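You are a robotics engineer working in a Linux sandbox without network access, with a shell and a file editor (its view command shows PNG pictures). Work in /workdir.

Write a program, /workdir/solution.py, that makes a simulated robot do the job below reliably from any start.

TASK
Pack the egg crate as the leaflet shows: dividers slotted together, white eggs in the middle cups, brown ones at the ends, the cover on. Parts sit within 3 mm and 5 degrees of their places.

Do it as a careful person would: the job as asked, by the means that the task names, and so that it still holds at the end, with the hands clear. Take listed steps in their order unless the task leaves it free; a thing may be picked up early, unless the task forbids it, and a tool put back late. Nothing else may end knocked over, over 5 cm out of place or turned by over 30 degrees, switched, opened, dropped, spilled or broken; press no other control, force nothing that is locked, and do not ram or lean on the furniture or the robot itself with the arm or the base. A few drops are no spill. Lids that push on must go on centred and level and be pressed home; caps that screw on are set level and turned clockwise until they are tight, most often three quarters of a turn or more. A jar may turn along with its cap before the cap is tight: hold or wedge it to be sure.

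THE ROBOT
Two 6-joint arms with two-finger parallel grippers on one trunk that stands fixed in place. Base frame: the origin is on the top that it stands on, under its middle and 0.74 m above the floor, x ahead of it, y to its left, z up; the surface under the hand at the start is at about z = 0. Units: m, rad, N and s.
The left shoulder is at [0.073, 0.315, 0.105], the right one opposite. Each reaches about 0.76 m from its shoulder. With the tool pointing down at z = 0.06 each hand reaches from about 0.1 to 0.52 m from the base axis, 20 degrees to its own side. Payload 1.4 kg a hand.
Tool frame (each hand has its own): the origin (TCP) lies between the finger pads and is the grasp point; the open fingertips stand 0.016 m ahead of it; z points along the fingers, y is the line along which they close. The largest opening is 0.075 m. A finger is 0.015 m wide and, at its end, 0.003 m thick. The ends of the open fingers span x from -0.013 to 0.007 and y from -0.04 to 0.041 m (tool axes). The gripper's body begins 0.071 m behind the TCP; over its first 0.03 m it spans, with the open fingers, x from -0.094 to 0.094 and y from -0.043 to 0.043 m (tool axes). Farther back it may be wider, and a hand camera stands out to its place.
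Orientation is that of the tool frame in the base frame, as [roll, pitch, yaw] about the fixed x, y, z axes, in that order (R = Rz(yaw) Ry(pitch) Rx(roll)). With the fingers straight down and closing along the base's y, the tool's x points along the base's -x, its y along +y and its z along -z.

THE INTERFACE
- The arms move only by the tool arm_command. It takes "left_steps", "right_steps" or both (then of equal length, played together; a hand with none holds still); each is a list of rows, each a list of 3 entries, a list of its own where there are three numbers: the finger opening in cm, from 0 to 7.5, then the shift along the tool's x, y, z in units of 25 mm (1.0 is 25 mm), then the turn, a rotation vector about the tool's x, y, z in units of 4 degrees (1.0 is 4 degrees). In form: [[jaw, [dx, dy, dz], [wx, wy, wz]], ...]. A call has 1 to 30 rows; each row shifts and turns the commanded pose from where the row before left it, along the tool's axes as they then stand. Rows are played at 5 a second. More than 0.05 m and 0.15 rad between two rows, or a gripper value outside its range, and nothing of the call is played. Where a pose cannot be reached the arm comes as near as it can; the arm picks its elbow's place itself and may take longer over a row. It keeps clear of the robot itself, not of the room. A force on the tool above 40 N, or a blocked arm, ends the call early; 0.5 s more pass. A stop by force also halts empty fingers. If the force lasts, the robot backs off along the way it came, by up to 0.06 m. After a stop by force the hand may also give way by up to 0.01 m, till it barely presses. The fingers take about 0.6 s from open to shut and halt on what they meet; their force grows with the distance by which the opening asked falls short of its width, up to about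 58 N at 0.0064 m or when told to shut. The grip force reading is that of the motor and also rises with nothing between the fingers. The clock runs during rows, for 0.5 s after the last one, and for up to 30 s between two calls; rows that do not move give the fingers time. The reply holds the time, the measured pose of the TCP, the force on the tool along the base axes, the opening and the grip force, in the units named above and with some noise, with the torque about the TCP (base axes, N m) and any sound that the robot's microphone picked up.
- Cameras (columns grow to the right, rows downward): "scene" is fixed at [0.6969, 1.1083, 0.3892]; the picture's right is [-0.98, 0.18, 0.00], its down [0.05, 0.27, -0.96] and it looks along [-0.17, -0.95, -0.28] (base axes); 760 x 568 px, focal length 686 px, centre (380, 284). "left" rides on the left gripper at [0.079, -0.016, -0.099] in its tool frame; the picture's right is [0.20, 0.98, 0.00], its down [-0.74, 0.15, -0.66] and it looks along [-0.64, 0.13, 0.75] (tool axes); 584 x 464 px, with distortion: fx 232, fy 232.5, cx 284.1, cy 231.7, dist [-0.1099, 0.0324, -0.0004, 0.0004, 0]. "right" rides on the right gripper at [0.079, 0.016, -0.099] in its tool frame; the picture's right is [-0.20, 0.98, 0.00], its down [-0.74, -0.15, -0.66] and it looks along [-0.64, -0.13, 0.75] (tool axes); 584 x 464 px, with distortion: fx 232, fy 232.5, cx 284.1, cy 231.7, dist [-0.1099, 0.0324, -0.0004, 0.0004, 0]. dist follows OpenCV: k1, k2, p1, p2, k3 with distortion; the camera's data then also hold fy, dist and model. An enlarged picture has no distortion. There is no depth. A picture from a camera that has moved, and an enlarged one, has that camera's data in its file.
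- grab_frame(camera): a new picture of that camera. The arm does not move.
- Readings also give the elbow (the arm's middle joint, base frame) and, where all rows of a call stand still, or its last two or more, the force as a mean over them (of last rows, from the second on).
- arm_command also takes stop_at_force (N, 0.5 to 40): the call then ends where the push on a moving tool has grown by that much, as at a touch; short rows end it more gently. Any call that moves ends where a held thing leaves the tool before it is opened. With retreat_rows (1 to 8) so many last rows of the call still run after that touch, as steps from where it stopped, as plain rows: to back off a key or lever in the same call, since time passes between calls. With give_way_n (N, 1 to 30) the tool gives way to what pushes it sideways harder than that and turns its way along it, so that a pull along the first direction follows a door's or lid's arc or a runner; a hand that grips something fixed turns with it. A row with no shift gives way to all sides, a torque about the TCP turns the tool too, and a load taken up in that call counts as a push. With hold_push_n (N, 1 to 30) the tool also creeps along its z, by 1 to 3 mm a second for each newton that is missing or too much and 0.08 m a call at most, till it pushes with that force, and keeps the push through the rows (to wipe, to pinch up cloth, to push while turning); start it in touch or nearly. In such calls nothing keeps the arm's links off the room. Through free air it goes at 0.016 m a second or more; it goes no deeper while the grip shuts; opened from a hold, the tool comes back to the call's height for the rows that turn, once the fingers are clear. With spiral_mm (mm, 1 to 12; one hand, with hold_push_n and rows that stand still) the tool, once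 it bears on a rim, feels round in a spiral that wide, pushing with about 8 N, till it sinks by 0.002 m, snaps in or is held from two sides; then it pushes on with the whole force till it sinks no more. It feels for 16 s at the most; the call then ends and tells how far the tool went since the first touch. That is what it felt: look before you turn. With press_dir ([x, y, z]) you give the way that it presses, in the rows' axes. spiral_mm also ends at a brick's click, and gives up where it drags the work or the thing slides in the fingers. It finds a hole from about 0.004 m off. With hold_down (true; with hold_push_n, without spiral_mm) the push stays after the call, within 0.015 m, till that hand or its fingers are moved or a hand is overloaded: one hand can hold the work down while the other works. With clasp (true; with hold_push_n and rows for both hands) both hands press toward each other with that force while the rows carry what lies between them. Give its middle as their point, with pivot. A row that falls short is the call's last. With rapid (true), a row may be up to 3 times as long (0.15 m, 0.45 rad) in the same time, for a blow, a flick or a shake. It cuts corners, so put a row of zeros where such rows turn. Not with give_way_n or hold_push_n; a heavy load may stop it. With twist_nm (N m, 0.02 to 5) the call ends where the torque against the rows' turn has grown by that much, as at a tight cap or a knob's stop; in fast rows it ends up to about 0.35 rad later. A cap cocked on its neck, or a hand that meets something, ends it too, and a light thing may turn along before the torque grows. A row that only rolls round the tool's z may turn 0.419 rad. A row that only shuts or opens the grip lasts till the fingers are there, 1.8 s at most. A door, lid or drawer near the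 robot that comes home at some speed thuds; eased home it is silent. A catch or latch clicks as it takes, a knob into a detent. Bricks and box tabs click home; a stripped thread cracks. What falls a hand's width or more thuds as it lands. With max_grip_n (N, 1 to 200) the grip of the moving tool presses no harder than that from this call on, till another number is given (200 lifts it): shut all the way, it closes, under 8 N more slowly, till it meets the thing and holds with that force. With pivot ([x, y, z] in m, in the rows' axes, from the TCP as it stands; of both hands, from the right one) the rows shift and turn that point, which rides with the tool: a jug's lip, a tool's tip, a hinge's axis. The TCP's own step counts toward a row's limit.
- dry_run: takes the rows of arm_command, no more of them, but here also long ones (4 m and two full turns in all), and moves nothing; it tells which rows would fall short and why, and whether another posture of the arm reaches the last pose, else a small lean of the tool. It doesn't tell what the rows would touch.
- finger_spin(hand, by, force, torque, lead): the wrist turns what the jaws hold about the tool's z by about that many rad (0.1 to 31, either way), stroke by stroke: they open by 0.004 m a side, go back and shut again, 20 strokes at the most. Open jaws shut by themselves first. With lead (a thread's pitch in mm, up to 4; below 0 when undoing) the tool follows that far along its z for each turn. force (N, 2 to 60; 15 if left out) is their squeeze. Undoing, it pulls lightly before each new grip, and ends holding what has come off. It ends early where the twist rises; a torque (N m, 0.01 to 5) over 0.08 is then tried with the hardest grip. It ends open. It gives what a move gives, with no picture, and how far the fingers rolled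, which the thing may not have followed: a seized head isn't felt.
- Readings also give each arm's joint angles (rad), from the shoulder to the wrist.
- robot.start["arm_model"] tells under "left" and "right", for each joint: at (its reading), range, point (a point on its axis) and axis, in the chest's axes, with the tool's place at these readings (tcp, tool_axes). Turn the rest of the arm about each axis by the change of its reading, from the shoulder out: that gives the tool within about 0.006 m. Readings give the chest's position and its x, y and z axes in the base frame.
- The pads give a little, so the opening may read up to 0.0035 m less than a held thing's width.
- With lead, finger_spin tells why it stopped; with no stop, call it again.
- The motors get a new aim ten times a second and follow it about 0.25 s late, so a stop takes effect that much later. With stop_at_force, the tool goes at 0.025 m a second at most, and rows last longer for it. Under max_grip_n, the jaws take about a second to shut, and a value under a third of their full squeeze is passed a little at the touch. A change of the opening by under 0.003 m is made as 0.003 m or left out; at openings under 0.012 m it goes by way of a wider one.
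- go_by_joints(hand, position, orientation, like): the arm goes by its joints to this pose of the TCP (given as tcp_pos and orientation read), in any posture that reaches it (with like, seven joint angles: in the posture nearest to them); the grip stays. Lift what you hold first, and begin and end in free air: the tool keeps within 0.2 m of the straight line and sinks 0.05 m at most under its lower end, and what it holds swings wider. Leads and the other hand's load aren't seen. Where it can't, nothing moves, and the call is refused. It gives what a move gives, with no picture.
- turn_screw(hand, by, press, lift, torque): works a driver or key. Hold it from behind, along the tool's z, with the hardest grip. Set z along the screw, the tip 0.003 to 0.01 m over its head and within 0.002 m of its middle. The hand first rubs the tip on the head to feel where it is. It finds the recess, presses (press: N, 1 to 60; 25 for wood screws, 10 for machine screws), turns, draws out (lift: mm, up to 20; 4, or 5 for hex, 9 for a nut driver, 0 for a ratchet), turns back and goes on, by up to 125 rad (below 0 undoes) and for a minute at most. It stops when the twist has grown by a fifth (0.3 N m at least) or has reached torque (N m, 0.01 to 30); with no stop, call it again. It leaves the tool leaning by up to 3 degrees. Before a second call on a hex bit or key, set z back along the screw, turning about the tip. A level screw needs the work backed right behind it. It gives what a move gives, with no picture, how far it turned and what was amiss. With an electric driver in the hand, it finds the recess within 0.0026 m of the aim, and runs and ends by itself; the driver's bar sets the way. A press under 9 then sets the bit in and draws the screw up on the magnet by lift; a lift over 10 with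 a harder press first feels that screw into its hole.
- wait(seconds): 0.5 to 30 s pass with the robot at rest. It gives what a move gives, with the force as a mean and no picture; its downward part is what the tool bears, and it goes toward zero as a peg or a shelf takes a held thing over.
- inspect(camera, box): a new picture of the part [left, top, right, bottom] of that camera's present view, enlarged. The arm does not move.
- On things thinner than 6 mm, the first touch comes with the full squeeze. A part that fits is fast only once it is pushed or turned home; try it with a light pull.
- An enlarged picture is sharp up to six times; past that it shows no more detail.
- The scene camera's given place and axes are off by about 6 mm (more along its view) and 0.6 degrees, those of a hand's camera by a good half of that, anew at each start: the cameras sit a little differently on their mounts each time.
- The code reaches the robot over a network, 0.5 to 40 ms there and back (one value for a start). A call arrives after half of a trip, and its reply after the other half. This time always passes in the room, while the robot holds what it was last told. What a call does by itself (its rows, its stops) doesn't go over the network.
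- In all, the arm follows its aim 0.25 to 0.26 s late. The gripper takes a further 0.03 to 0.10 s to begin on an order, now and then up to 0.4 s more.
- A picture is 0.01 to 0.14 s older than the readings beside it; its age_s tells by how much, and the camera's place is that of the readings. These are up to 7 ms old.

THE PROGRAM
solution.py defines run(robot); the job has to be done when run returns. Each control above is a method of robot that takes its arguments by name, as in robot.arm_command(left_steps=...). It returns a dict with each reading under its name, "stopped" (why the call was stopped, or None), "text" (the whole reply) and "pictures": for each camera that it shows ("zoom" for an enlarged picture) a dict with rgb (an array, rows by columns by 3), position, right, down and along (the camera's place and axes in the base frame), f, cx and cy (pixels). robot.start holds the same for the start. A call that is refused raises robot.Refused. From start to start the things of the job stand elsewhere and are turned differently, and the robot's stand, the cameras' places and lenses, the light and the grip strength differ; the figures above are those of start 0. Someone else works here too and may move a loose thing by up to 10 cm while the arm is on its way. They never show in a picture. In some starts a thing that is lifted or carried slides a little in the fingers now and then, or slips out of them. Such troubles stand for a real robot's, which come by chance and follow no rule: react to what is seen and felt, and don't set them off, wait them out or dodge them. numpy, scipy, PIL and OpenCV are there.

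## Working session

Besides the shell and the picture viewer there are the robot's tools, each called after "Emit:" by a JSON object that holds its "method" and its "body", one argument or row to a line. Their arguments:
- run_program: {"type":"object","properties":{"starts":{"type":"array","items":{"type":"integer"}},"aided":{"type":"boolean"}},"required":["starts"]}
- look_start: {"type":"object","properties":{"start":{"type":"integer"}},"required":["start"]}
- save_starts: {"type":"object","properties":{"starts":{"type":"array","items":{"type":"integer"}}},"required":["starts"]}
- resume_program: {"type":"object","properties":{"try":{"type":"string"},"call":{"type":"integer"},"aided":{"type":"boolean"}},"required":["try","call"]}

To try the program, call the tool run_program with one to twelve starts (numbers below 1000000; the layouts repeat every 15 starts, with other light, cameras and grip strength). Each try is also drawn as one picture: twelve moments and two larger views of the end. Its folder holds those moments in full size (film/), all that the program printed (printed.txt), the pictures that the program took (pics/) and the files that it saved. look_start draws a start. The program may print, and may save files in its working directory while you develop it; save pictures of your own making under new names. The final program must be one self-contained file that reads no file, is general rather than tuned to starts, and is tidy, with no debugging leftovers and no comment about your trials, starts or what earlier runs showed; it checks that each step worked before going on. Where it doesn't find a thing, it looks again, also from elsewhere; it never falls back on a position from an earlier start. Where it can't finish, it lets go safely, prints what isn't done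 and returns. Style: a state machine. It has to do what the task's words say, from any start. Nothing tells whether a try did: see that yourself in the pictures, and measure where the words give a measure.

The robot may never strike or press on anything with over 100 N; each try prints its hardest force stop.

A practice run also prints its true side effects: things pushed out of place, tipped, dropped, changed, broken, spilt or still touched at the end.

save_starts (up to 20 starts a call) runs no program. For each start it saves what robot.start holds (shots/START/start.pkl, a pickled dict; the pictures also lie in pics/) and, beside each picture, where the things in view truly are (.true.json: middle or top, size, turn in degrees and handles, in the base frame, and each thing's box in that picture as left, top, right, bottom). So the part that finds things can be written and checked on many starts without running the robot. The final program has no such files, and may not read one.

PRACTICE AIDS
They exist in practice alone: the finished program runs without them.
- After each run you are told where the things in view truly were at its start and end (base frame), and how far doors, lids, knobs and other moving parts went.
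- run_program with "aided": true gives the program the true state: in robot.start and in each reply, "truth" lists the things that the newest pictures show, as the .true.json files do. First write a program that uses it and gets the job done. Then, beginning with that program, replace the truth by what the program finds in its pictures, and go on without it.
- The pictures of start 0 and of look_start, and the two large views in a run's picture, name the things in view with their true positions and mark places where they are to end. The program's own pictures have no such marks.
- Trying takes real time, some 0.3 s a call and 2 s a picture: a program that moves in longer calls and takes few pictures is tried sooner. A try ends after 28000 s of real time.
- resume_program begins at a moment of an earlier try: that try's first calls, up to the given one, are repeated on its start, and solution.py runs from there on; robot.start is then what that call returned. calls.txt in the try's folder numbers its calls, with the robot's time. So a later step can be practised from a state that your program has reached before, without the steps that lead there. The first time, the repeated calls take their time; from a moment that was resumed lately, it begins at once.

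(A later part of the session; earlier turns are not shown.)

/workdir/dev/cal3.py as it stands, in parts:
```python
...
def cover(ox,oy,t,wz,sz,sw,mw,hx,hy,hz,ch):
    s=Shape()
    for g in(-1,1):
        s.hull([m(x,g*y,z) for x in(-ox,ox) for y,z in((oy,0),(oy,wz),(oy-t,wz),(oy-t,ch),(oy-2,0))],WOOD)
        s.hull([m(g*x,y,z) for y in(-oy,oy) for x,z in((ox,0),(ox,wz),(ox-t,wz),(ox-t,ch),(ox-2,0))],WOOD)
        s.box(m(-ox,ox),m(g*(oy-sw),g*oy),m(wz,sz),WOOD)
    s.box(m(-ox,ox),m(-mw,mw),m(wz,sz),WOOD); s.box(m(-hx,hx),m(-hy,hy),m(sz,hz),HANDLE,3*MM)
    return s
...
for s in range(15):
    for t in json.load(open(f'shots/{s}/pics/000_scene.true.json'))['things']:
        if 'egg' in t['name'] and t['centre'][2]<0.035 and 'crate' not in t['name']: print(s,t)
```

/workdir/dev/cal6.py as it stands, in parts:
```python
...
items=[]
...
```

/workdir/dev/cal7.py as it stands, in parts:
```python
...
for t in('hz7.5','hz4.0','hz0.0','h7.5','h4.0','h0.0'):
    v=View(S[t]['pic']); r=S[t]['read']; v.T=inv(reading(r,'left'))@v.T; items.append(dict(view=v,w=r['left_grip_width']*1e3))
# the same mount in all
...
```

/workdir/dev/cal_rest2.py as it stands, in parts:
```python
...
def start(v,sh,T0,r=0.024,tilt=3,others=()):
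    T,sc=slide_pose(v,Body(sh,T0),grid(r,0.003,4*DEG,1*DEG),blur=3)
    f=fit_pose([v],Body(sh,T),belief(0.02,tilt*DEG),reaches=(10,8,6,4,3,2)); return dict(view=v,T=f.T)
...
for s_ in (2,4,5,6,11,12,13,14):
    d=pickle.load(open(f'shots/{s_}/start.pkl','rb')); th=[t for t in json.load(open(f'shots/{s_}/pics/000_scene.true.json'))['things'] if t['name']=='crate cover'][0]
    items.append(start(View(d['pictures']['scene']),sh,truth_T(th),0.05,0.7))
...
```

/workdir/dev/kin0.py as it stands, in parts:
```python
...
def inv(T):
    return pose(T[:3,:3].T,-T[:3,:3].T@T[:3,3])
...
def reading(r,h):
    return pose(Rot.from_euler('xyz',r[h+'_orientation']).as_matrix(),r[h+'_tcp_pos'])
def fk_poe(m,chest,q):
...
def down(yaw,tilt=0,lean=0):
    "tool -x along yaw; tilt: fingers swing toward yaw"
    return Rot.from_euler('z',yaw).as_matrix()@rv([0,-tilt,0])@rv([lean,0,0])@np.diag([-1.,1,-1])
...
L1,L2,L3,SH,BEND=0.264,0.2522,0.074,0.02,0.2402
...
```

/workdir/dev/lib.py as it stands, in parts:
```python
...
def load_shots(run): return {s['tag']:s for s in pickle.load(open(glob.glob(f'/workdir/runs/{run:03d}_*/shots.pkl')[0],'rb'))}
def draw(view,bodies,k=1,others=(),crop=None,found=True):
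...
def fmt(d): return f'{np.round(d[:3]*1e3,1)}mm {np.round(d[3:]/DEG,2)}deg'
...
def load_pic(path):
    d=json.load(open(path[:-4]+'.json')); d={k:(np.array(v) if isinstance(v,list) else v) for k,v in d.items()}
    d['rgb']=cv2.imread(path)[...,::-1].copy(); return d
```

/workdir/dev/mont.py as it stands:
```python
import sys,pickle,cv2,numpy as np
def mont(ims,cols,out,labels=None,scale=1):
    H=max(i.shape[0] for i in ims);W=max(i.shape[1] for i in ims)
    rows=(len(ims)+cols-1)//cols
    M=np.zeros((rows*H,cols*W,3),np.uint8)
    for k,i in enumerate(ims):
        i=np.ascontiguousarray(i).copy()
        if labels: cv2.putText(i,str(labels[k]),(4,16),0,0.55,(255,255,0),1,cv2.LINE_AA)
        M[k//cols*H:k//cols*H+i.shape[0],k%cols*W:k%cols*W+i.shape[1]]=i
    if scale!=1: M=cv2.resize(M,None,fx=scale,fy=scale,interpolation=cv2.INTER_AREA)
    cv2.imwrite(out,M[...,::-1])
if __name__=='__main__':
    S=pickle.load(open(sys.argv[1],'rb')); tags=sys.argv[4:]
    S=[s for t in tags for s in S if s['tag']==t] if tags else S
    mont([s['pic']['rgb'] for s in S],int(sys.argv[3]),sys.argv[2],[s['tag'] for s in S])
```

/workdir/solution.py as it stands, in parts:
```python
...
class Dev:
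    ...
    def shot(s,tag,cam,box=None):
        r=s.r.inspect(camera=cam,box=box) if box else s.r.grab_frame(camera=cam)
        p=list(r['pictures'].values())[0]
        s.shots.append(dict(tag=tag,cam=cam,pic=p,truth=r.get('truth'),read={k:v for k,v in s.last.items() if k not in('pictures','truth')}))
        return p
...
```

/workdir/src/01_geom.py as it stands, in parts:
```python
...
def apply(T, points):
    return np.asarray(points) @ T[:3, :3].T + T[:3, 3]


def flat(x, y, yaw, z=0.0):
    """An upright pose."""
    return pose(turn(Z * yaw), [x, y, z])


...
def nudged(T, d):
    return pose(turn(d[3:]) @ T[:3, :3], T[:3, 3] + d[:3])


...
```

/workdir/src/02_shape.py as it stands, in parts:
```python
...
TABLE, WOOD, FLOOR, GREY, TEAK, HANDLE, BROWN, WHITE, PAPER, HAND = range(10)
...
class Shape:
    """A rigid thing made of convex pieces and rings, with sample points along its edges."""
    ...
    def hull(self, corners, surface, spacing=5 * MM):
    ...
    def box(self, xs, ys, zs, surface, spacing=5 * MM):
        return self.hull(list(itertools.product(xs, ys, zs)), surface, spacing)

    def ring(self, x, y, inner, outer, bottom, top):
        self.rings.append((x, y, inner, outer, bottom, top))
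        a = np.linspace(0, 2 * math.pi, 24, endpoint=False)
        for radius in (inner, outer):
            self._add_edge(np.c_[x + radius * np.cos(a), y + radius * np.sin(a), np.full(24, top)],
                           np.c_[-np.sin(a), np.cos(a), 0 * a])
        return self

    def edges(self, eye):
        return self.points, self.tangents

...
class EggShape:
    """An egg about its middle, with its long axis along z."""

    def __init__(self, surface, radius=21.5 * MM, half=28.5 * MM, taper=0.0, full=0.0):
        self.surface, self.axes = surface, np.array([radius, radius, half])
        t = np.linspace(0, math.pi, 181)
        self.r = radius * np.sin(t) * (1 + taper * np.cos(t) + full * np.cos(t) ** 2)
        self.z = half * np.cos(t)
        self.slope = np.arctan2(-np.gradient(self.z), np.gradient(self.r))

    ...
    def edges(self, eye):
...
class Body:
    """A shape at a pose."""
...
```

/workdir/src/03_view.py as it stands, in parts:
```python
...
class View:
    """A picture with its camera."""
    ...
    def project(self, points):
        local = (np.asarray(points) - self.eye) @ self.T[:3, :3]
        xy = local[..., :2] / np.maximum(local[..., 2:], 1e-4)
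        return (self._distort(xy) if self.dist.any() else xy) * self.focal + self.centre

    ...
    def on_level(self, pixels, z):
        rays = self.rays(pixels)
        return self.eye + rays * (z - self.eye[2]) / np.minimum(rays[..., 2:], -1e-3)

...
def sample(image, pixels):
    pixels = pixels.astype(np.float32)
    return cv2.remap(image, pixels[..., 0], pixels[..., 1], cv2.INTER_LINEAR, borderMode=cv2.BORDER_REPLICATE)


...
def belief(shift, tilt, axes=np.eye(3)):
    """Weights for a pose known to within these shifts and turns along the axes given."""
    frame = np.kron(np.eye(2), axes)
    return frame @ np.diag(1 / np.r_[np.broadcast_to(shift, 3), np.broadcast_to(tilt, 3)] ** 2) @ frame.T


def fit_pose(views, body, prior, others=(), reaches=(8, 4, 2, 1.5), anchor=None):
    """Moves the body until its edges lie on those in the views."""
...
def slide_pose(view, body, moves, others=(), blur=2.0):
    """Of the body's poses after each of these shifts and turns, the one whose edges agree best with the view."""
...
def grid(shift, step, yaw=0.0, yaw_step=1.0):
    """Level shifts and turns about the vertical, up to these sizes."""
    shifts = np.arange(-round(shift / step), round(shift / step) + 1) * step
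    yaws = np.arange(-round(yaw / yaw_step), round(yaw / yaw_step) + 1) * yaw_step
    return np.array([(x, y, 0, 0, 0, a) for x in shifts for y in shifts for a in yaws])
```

View /workdir/v/a.png

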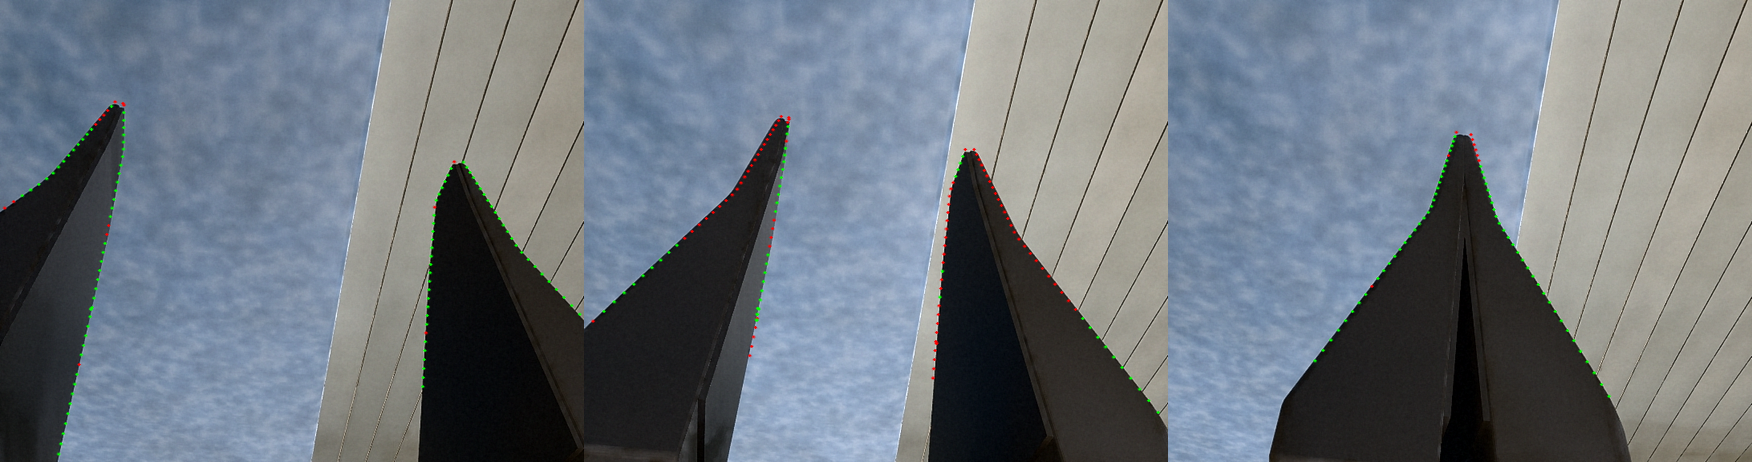

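```bash
cd /workdir; sed -i "s/w=r\['left_grip_width'\]\*1e3))/w=r['left_grip_width']*1e3 or -1.8))/; s/^        print(s_,h,fmt.*//" dev/cal7.py; python3 dev/cal7.py
cat > src/04_parts.py <<'E'

# ---------------------------------------------------------------- the parts

def mm(*values):
    return np.array(values, float) * MM


FLOOR_Z, WALL_Z = 8 * MM, 24 * MM
DIVIDER_HEIGHT = 26 * MM
HALF_LENGTH = {"long": 91.5 * MM, "short": 61.5 * MM}
CRATE_CUPS = [mm(x, y, 40) for x in (-60, 0, 60) for y in (-30, 30)]
BOARD_CUPS = [mm(x, y, 38) for x in (-78, 0, 78) for y in (-39, 39)]
# Divider frames lie in the middle of the lower edge, x along the divider.
RACK_SLOTS = [("long", flat(0, 45 * MM, 0, 6 * MM)), ("short", flat(0, 0, 0, 6 * MM)),
              ("short", flat(0, -45 * MM, 0, 6 * MM))]
CRATE_SLOTS = [("long", flat(0, 0, 0, FLOOR_Z)), ("short", flat(-30 * MM, 0, math.pi / 2, FLOOR_Z)),
               ("short", flat(30 * MM, 0, math.pi / 2, FLOOR_Z))]


def crate_shape():
    shape = Shape().box(mm(-107, 107), mm(-77, 77), mm(0.7, 7.4), WOOD)
    shape.box(mm(-88, 88), mm(-58, 58), mm(1, 8), FLOOR, 0)
    for s in (-1, 1):
        shape.box(mm(-97, 97), s * mm(62.5, 67), mm(7, 24), WOOD)
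        shape.box(s * mm(92.5, 97), mm(-67, 67), mm(7, 24), WOOD)
        for span in (mm(-92.5, -32.7), mm(-27.3, 27.3), mm(32.7, 92.5)):
            shape.box(span, s * mm(58, 62.5), mm(7, 24), WOOD)
        for span in (mm(-62.5, -2.7), mm(2.7, 62.5)):
            shape.box(s * mm(88, 92.5), span, mm(7, 24), WOOD)
    for x, y, _ in CRATE_CUPS:
        shape.ring(x, y, *mm(15.5, 21, 8, 21))
    return shape


def divider_shape(kind):
    shape, end = Shape(), HALF_LENGTH[kind] / MM - 0.15
    teeth = [(-end, -32.6), (-27.4, 27.4), (32.6, end)] if kind == "long" else [(-end, -2.6), (2.6, end)]
    outlines = [[(-end, 0), (end, 0), (end, 12.5), (-end, 12.5)]]
    outlines += [[(a, 12.5), (b, 12.5), (b, 23.4), (b - 2.6, 26), (a + 2.6, 26), (a, 23.4)] for a, b in teeth]
    for outline in outlines:
        shape.hull([mm(x, y, z if kind == "long" else 26 - z) for x, z in outline for y in (-2, 2)], TEAK, 3 * MM)
    return shape


def rack_shape():
    shape = Shape().box(mm(-40, 40), mm(-65, 65), mm(0.5, 5.6), WOOD)
    for y, s, t in itertools.product((-45, 0, 45), (-1, 1), (-1, 1)):
        shape.box(s * mm(12.2, 23.7), mm(y + 3.4 * t, y + 10.9 * t), mm(5.6, 13.8), WOOD)
    return shape


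def board_shape():
    shape = Shape().box(mm(-115, 115), mm(-71.5, 71.5), mm(0.5, 5.8), WOOD)
    for x, y, _ in BOARD_CUPS:
        shape.ring(x, y, *mm(15.5, 21, 6, 19))
    return shape


def cover_shape():
    shape = Shape()
    wall = ((0, 0), (0, 66), (6, 66), (6, 2.6), (3, 0))
    for s in (-1, 1):
        shape.hull([mm(x, s * (74.5 - d), z) for x in (-104.5, 104.5) for d, z in wall], WOOD)
        shape.hull([mm(s * (104.5 - d), y, z) for y in (-74.5, 74.5) for d, z in wall], WOOD)
        shape.box(mm(-104.4, 104.4), s * mm(52.6, 74.4), mm(66, 70.8), WOOD)
    shape.box(mm(-104.4, 104.4), mm(-12.9, 12.9), mm(66, 70.8), WOOD)
    return shape.box(mm(-39.2, 39.2), mm(-7.4, 7.4), mm(70.8, 92.2), HANDLE)


CRATE, RACK, BOARD, COVER = crate_shape(), rack_shape(), board_shape(), cover_shape()
DIVIDER = {kind: divider_shape(kind) for kind in HALF_LENGTH}
EGG = {"brown": EggShape(BROWN), "white": EggShape(WHITE)}

E
sed -i 's/def __init__(self, surface, radius=21.5 \* MM, half=28.5 \* MM, taper=0.0, full=0.0):/def __init__(self, surface, radius=21.55 * MM, half=28.45 * MM, taper=0.135):/; s/ + full \* np.cos(t) \*\* 2//' src/02_shape.py
cat > dev/errmodel.py <<'E'
exec(open('/workdir/dev/lib.py').read())
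import kin0
from scipy.optimize import least_squares
S=load_shots(5); st=pickle.load(open('shots/8/start.pkl','rb')); am=st['arm_model']['left']; ch=np.array(st['chest position'])
W={'crate':(CRATE,flat(0.277,0.104,13*DEG)),'rack':(RACK,flat(0.26,0.32,-90*DEG)),'cover':(COVER,flat(0.465,0.387,133*DEG))}
obs=[]
for t,s in S.items():
    if s['cam']!='left' or t.endswith('z'): continue
    k=t[:-1]; sh,T0=W[k]; v=View(s['pic'])
    T,sc=slide_pose(v,Body(sh,T0),grid(0.024,0.003,4*DEG,1*DEG),blur=3)
    oth=[]
    f=fit_pose([v],Body(sh,T),belief(0.02,3*DEG),reaches=(10,8,6,4,3,2,1.5))
    Tt=kin0.reading(s['read'],'left'); q=np.array(s['read']['left_joint angles'])
    print(t,f'{f.support:.2f}',fmt(gap(T0,f.T)),'| tool err in tool frame',fmt(gap(np.eye(4),inv(Tt)@T0@inv(f.T)@Tt)))
    if k!='rack': obs.append((k,q,Tt,inv(v.T)@f.T,inv(Tt)@v.T))
def res(x,use):
    r=[]
    for k,q,Tt,cb,tc in obs:
        dq=np.insert(x[:6],2,0)*use[0]
        F=kin0.fk_poe(am,ch,q+dq)@inv(kin0.fk_poe(am,ch,q))@Tt
        B=F@nudged(np.eye(4),x[6:12]*use[1])@tc@cb
        o=x[12:15] if k=='crate' else x[15:18]
        g=gap(nudged(W[k][1],np.r_[o[:2],0,0,0,o[2]]),B); r.append(np.r_[g[:3]*1e3,g[3:]/DEG*3])
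    return np.r_[np.ravel(r),x[:6]/0.05,x[6:9]/0.005,x[9:12]/0.05,x[12:]/np.tile([.0004,.0004,.006],2)]
for use in((1,1),(0,1)):
    o=least_squares(res,np.zeros(18),args=(use,)); print('dq deg',o.x[:6]/DEG,'tool',fmt(o.x[6:12])); print(o.fun[:len(obs)*6].reshape(-1,6).round(1))
E
python3 dev/errmodel.py
```

```text
{'n0': 7.52, 'f0': -4.86, 't0': 2.68, 'z1': -11.09, 'n1': 8.15, 'f1': -27.07, 't1': 7.28, 'i1': 0.6, 'z2': -50.65, 'n2': 8.86, 'f2': -60.86, 't2': 23.63, 'i2': 3.29} [-0.3 -1.5 -4.6]mm [ 0.04  0.28 -0.33]deg [np.float64(0.91), np.float64(0.79), np.float64(0.97), np.float64(0.94), np.float64(0.81), np.float64(1.0)]
mean [-2.3 -0.2 -0.8]mm [-0.06  0.23 -0.03]deg sd [3.3 2.  3.4]mm [0.26 0.14 0.1 ]deg
crate0 0.97 [ 1.5  8.5 -0.9]mm [ 0.03  0.67 -2.24]deg | tool err in tool frame [ 3.4 -6.8 -1.3]mm [ 0.04 -0.69 -2.23]deg
crate1 0.91 [ 2.4  8.6 -1.3]mm [ 0.16  0.96 -2.02]deg | tool err in tool frame [ 5.2 -6.  -2. ]mm [ 0.36 -0.9  -2.02]deg
crate2 0.96 [8.1 0.6 0. ]mm [ 0.32  1.48 -2.3 ]deg | tool err in tool frame [ 1.1 -8.   0.1]mm [-1.37 -0.65 -2.3 ]deg
crate3 0.94 [-5.   7.1 -4.4]mm [ 0.68  0.73 -1.96]deg | tool err in tool frame [ 4.8 -4.4 -3.8]mm [ 0.93  0.35 -1.97]deg
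crate4 0.80 [ 2.9  4.9 -2.5]mm [ 0.06  1.08 -2.3 ]deg | tool err in tool frame [ 4.6 -6.5 -1.7]mm [ 0.07 -1.08 -2.3 ]deg
crate5 0.99 [ 0.9 11.3  0. ]mm [ 0.12  0.96 -1.99]deg | tool err in tool frame [ 4.2 -6.1 -2. ]mm [ 0.31 -0.92 -1.99]deg
crate6 0.98 [ 7.3  4.6 -2.2]mm [ 0.75  0.79 -2.14]deg | tool err in tool frame [ 4.4 -7.2 -4.3]mm [-0.66 -1.08 -2.05]deg
rack0 0.67 [-0.7  4.5 -3.3]mm [ 0.43  1.65 -2.19]deg | tool err in tool frame [ 3.5 -2.3 -4.1]mm [ 0.42 -1.66 -2.19]deg
rack1 0.64 [ 1.6  5.1 -4. ]mm [-0.21  1.54 -2.24]deg | tool err in tool frame [ 3.6 -4.3 -4.7]mm [-0.22 -1.55 -2.24]deg
rack2 0.66 [ 4.1 -1.2 -5.2]mm [ 0.14  2.16 -2.49]deg | tool err in tool frame [ 1.4 -5.6 -5.3]mm [-2.17 -0.14 -2.49]deg
rack3 0.63 [-6.8  0.4 -5.8]mm [ 0.42  0.78 -2.27]deg | tool err in tool frame [-0.6 -4.  -5.6]mm [ 0.78  0.4  -2.28]deg
cover0 0.63 [-2.2 -3.6 -7.9]mm [-0.03  1.69 -2.4 ]deg | tool err in tool frame [ 2.1 -0.2 -4.6]mm [ 0.69 -1.54 -2.4 ]deg
cover1 0.73 [-4.2  5.1 -6.4]mm [ 0.45  1.36 -1.97]deg | tool err in tool frame [ 2.1 -2.9 -6.4]mm [ 0.79 -0.58 -2.23]deg
cover2 0.61 [ 1.2 -1.9 -4.8]mm [-0.27  2.14 -2.26]deg | tool err in tool frame [ 5.4 -3.8 -4.9]mm [-1.74 -1.51 -2.11]deg
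dq deg [-0.017 -1.154  1.599 -1.853 -0.181  1.483] tool [ 4.2 -3.4 -4.2]mm [-0.66  0.02 -0.9 ]deg
[[ 0.5  0.3  1.7 -0.6 -1.1 -0.2]
 [ 0.3  0.3  1.3 -0.3  0.1  0.4]
 [ 1.7  1.6  2.4 -2.2  0.4 -0.4]
 [ 0.  -0.1 -1.7  0.4  0.5  0.6]
 [-0.5  0.6  0.3 -1.   0.5 -0.4]
 [ 0.4 -0.6  2.3  0.  -0.2  0.5]
 [ 1.1  0.1 -1.1 -1.5  0.   0.1]
 [-0.8 -2.6 -2.7  1.9  1.8 -0.5]
 [ 1.7  0.4 -2.   1.9  0.1  0.9]
 [ 1.  -0.8 -0.   0.2  1.4  0. ]]
dq deg [0. 0. 0. 0. 0. 0.] tool [ 3.9 -4.6 -3.6]mm [-0.07 -0.98 -2.42]deg
[[-0.   1.4  2.1  0.3 -0.9 -0.1]
 [ 0.6  1.   1.6  1.3  0.1  0.5]
 [ 0.5  1.5  2.8 -1.9  3.5 -0.4]
 [-0.   2.1 -1.6  4.8  1.4  0.7]
 [ 0.2  1.1  1.8  0.4  0.3 -0.3]
 [-0.2  0.1  1.5  1.1  0.1  0.6]
 [ 1.  -0.3 -0.3 -1.6  1.4 -0.3]
 [-1.6 -2.6 -2.5  1.3  2.5 -0.3]
 [ 0.2  1.5 -3.5  2.4  1.   0.8]
 [-2.4 -3.6 -1.5 -3.2  4.3 -0.1]]
```

```bash
cd /workdir
cat > dev/col.py <<'E'
exec(open('/workdir/dev/lib.py').read())
import kin0
S=load_shots(5)
M=[gap(np.eye(4),inv(kin0.reading(s['read'],'left'))@View(s['pic']).T) for s in S.values() if s['cam']=='left']
print('mount sd',fmt(np.std(M,0)),fmt(np.mean(M,0)))
for s in range(15):
    d=pickle.load(open(f'shots/{s}/start.pkl','rb')); v=View(d['pictures']['scene']); th=json.load(open(f'shots/{s}/pics/000_scene.true.json'))['things']
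    w=v.colour[...,1]+v.colour[...,2]; tab=np.median(v.colour[w<-0.25],0); out=f'{s:2d} table {tab.round(2)}'
    for nm in('brown hen egg','white hen egg','egg crate','crate cover'):
        px=[]
        for t in th:
            if t['name']==nm:
                l,tp,r,b=t['box']; px.append(v.colour[(3*tp+b)//4:(tp+3*b)//4,(3*l+r)//4:(l+3*r)//4].reshape(-1,3))
        px=np.vstack(px)
        if 'hen' not in nm: px=px[(px[:,1]+px[:,2]>0.4)&(px[:,0]>np.median(px[:,0]))]
        out+=f' {nm[:5]} {np.median(px,0).round(2)}'
    v=View(d['pictures']['left']); w=v.colour[...,1]+v.colour[...,2]
    print(out,'| hand table',np.median(v.colour[w<-0.15],0).round(2),'body',np.median(v.colour[430:460,230:300].reshape(-1,3),0).round(2))
# leaflet
from scipy.optimize import least_squares
v=View(load_pic('runs/003_start0/pics/001_zoom.png'))
def res(x):
    T=nudged(flat(0.516,-0.177,-133*DEG),x[:6]); el=x[6]; L=x[7]
    P=np.array([(-.21,-.0965,0.002),(.21,-.0965,0.002),(-.21,-.0965+L*math.cos(el),L*math.sin(el)),(.21,-.0965+L*math.cos(el),L*math.sin(el))])
    return np.r_[(v.project(apply(T,P))-[(338,549),(662,396),(122,90),(483,42)]).ravel()*[1,1,1,1,1,1,.2,.2],x[:3]/.01,x[3:6]/.01,(L*math.sin(el)-.263)/.001]
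o=least_squares(res,np.r_[np.zeros(6),1.1,.297]); print(o.x,o.x[6]/DEG,o.fun.round(1))
T=nudged(flat(0.516,-0.177,-133*DEG),o.x[:6]); el=o.x[6]
u,w=np.meshgrid(np.arange(-220,220,.5),np.arange(305,-10,-.5)); P=np.stack([u,-96.5+w*math.cos(el),w*math.sin(el)],-1)*MM
im=sample(v.rgb,v.project(apply(T,P))); im=np.clip(im*1.6,0,255).astype(np.uint8)
for x in range(-200,201,50): cv2.putText(im,str(x),(int((x+220)*2)-12,625),0,.4,(255,255,0)); cv2.line(im,(int((x+220)*2),605),(int((x+220)*2),612),(255,255,0))
for y in range(0,301,50): cv2.putText(im,str(y),(0,int((305-y)*2)+4),0,.4,(255,255,0))
mont([im],1,'v/a.png')
for n,u in(('base far',(176,524)),('stand foot',(190,470)),('stand top',(213,315)),('stand front',(300,500))): print(n,apply(inv(T),v.on_level(np.array(u,float),T[2,3]))*1e3)
E
python3 dev/col.py
```

```text
mount sd [0.2 0.4 0.2]mm [0.04 0.05 0.03]deg [ 78.6 -16.2 -99. ]mm [-34.31 -28.04  74.81]deg
 0 table [ 4.37 -0.14 -0.16] brown [4.24 0.43 0.63] white [4.84 0.1  0.1 ] egg c [4.3  0.25 0.47] crate [4.68 0.2  0.36] | hand table [ 4.86 -0.08 -0.09] body [4.07 0.14 0.1 ]
 1 table [ 4.59 -0.18 -0.15] brown [4.53 0.4  0.6 ] white [5.05 0.08 0.13] egg c [4.5  0.23 0.54] crate [4.99 0.2  0.41] | hand table [ 4.74 -0.17 -0.15] body [3.86 0.06 0.06]
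 2 table [ 4.67 -0.15 -0.13] brown [4.57 0.44 0.66] white [5.13 0.11 0.15] egg c [4.7  0.26 0.5 ] crate [5.04 0.23 0.39] | hand table [ 4.94 -0.15 -0.16] body [3.93 0.06 0.02]
 3 table [ 4.74 -0.14 -0.18] brown [4.72 0.39 0.46] white [5.33 0.08 0.07] egg c [4.64 0.24 0.4 ] crate [5.13 0.21 0.33] | hand table [ 4.92 -0.17 -0.16] body [3.91 0.06 0.04]
 4 table [ 4.85 -0.19 -0.14] brown [4.85 0.31 0.44] white [5.23 0.03 0.11] egg c [4.92 0.17 0.42] crate [5.11 0.15 0.37] | hand table [ 5.01 -0.13 -0.11] body [4.26 0.07 0.1 ]
 5 table [ 4.62 -0.19 -0.15] brown [4.63 0.38 0.62] white [5.14 0.06 0.11] egg c [4.58 0.21 0.48] crate [5.09 0.18 0.37] | hand table [ 4.68 -0.11 -0.11] body [3.95 0.1  0.13]
 6 table [ 4.99 -0.23 -0.19] brown [5.05 0.27 0.33] white [ 5.52 -0.01  0.05] egg c [5.   0.14 0.36] crate [5.31 0.13 0.32] | hand table [ 5.13 -0.14 -0.19] body [ 4.33  0.01 -0.1 ]
 7 table [ 4.55 -0.16 -0.15] brown [4.51 0.39 0.64] white [5.13 0.06 0.11] egg c [4.87 0.21 0.44] crate [4.67 0.21 0.48] | hand table [ 5.02 -0.15 -0.14] body [3.89 0.04 0.06]
 8 table [ 4.61 -0.19 -0.14] brown [4.75 0.34 0.5 ] white [5.28 0.04 0.1 ] egg c [4.71 0.19 0.47] crate [4.38 0.23 0.59] | hand table [ 4.75 -0.13 -0.1 ] body [3.95 0.06 0.1 ]
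 9 table [ 4.71 -0.16 -0.1 ] brown [4.71 0.36 0.54] white [5.28 0.06 0.15] egg c [4.73 0.24 0.44] crate [5.05 0.2  0.43] | hand table [ 4.84 -0.14 -0.08] body [4.13 0.08 0.2 ]
10 table [ 4.7  -0.21 -0.2 ] brown [4.68 0.37 0.49] white [5.28 0.05 0.07] egg c [4.88 0.2  0.38] crate [5.03 0.19 0.37] | hand table [ 4.66 -0.18 -0.2 ] body [ 3.95  0.02 -0.06]
11 table [ 4.87 -0.14 -0.17] brown [4.77 0.38 0.44] white [5.36 0.07 0.07] egg c [4.84 0.23 0.42] crate [5.15 0.21 0.35] | hand table [ 5.05 -0.13 -0.16] body [ 4.22  0.02 -0.02]
12 table [ 4.96 -0.15 -0.2 ] brown [4.92 0.34 0.33] white [5.42 0.05 0.03] egg c [5.   0.2  0.33] crate [5.21 0.19 0.3 ] | hand table [ 4.88 -0.17 -0.21] body [ 4.19  0.   -0.07]
13 table [ 4.83 -0.13 -0.16] brown [4.82 0.39 0.47] white [5.33 0.09 0.08] egg c [4.79 0.24 0.44] crate [5.06 0.22 0.39] | hand table [ 5.05 -0.14 -0.17] body [ 4.35  0.05 -0.01]
14 table [ 4.73 -0.17 -0.17] brown [4.71 0.36 0.42] white [5.31 0.06 0.08] egg c [4.81 0.21 0.4 ] crate [5.   0.2  0.36] | hand table [ 4.84 -0.23 -0.2 ] body [ 4.12 -0.04 -0.03]
[ 0.006 -0.022  0.015  0.001  0.006  0.016  1.056  0.302] 60.477607661956064 [ 0.1  0.1 -0.   0.1 -0.4 -0.2  2.3  0.1  0.6 -2.2  1.5  0.1  0.6  1.6 -0.3]
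base far [-219.303   19.955    0.81 ]
stand foot [-124.672   88.737    0.895]
stand top [272.846 397.168   1.363]
stand front [-139.71   -15.152    0.36 ]
```

View /workdir/v/a.png

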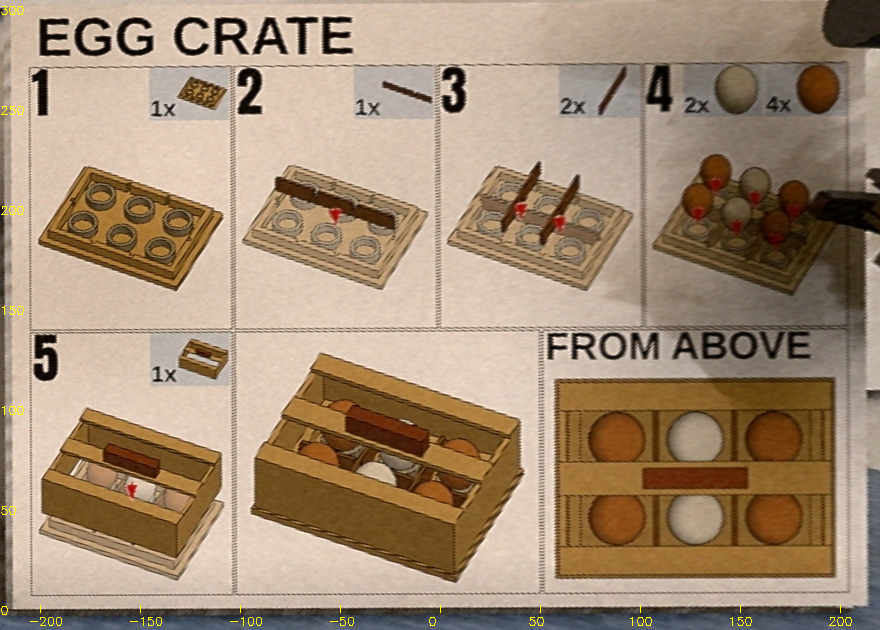

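```bash
cd /workdir; ls; ls src dev runs
```

```text
dev
pics
runs
shots
solution.py
src
start0
v
dev:
cal3.py
cal4.py
cal5.py
cal6.py
cal7.py
cal_crate.py
cal_rest.py
cal_rest2.py
col.py
errmodel.py
exp1.py
exp2.py
exp3.py
kin0.py
lib.py
mont.py
util.py

runs:
002_start0
003_start0
004_start0
005_start8
006_start2

src:
01_geom.py
02_shape.py
03_view.py
04_parts.py
```

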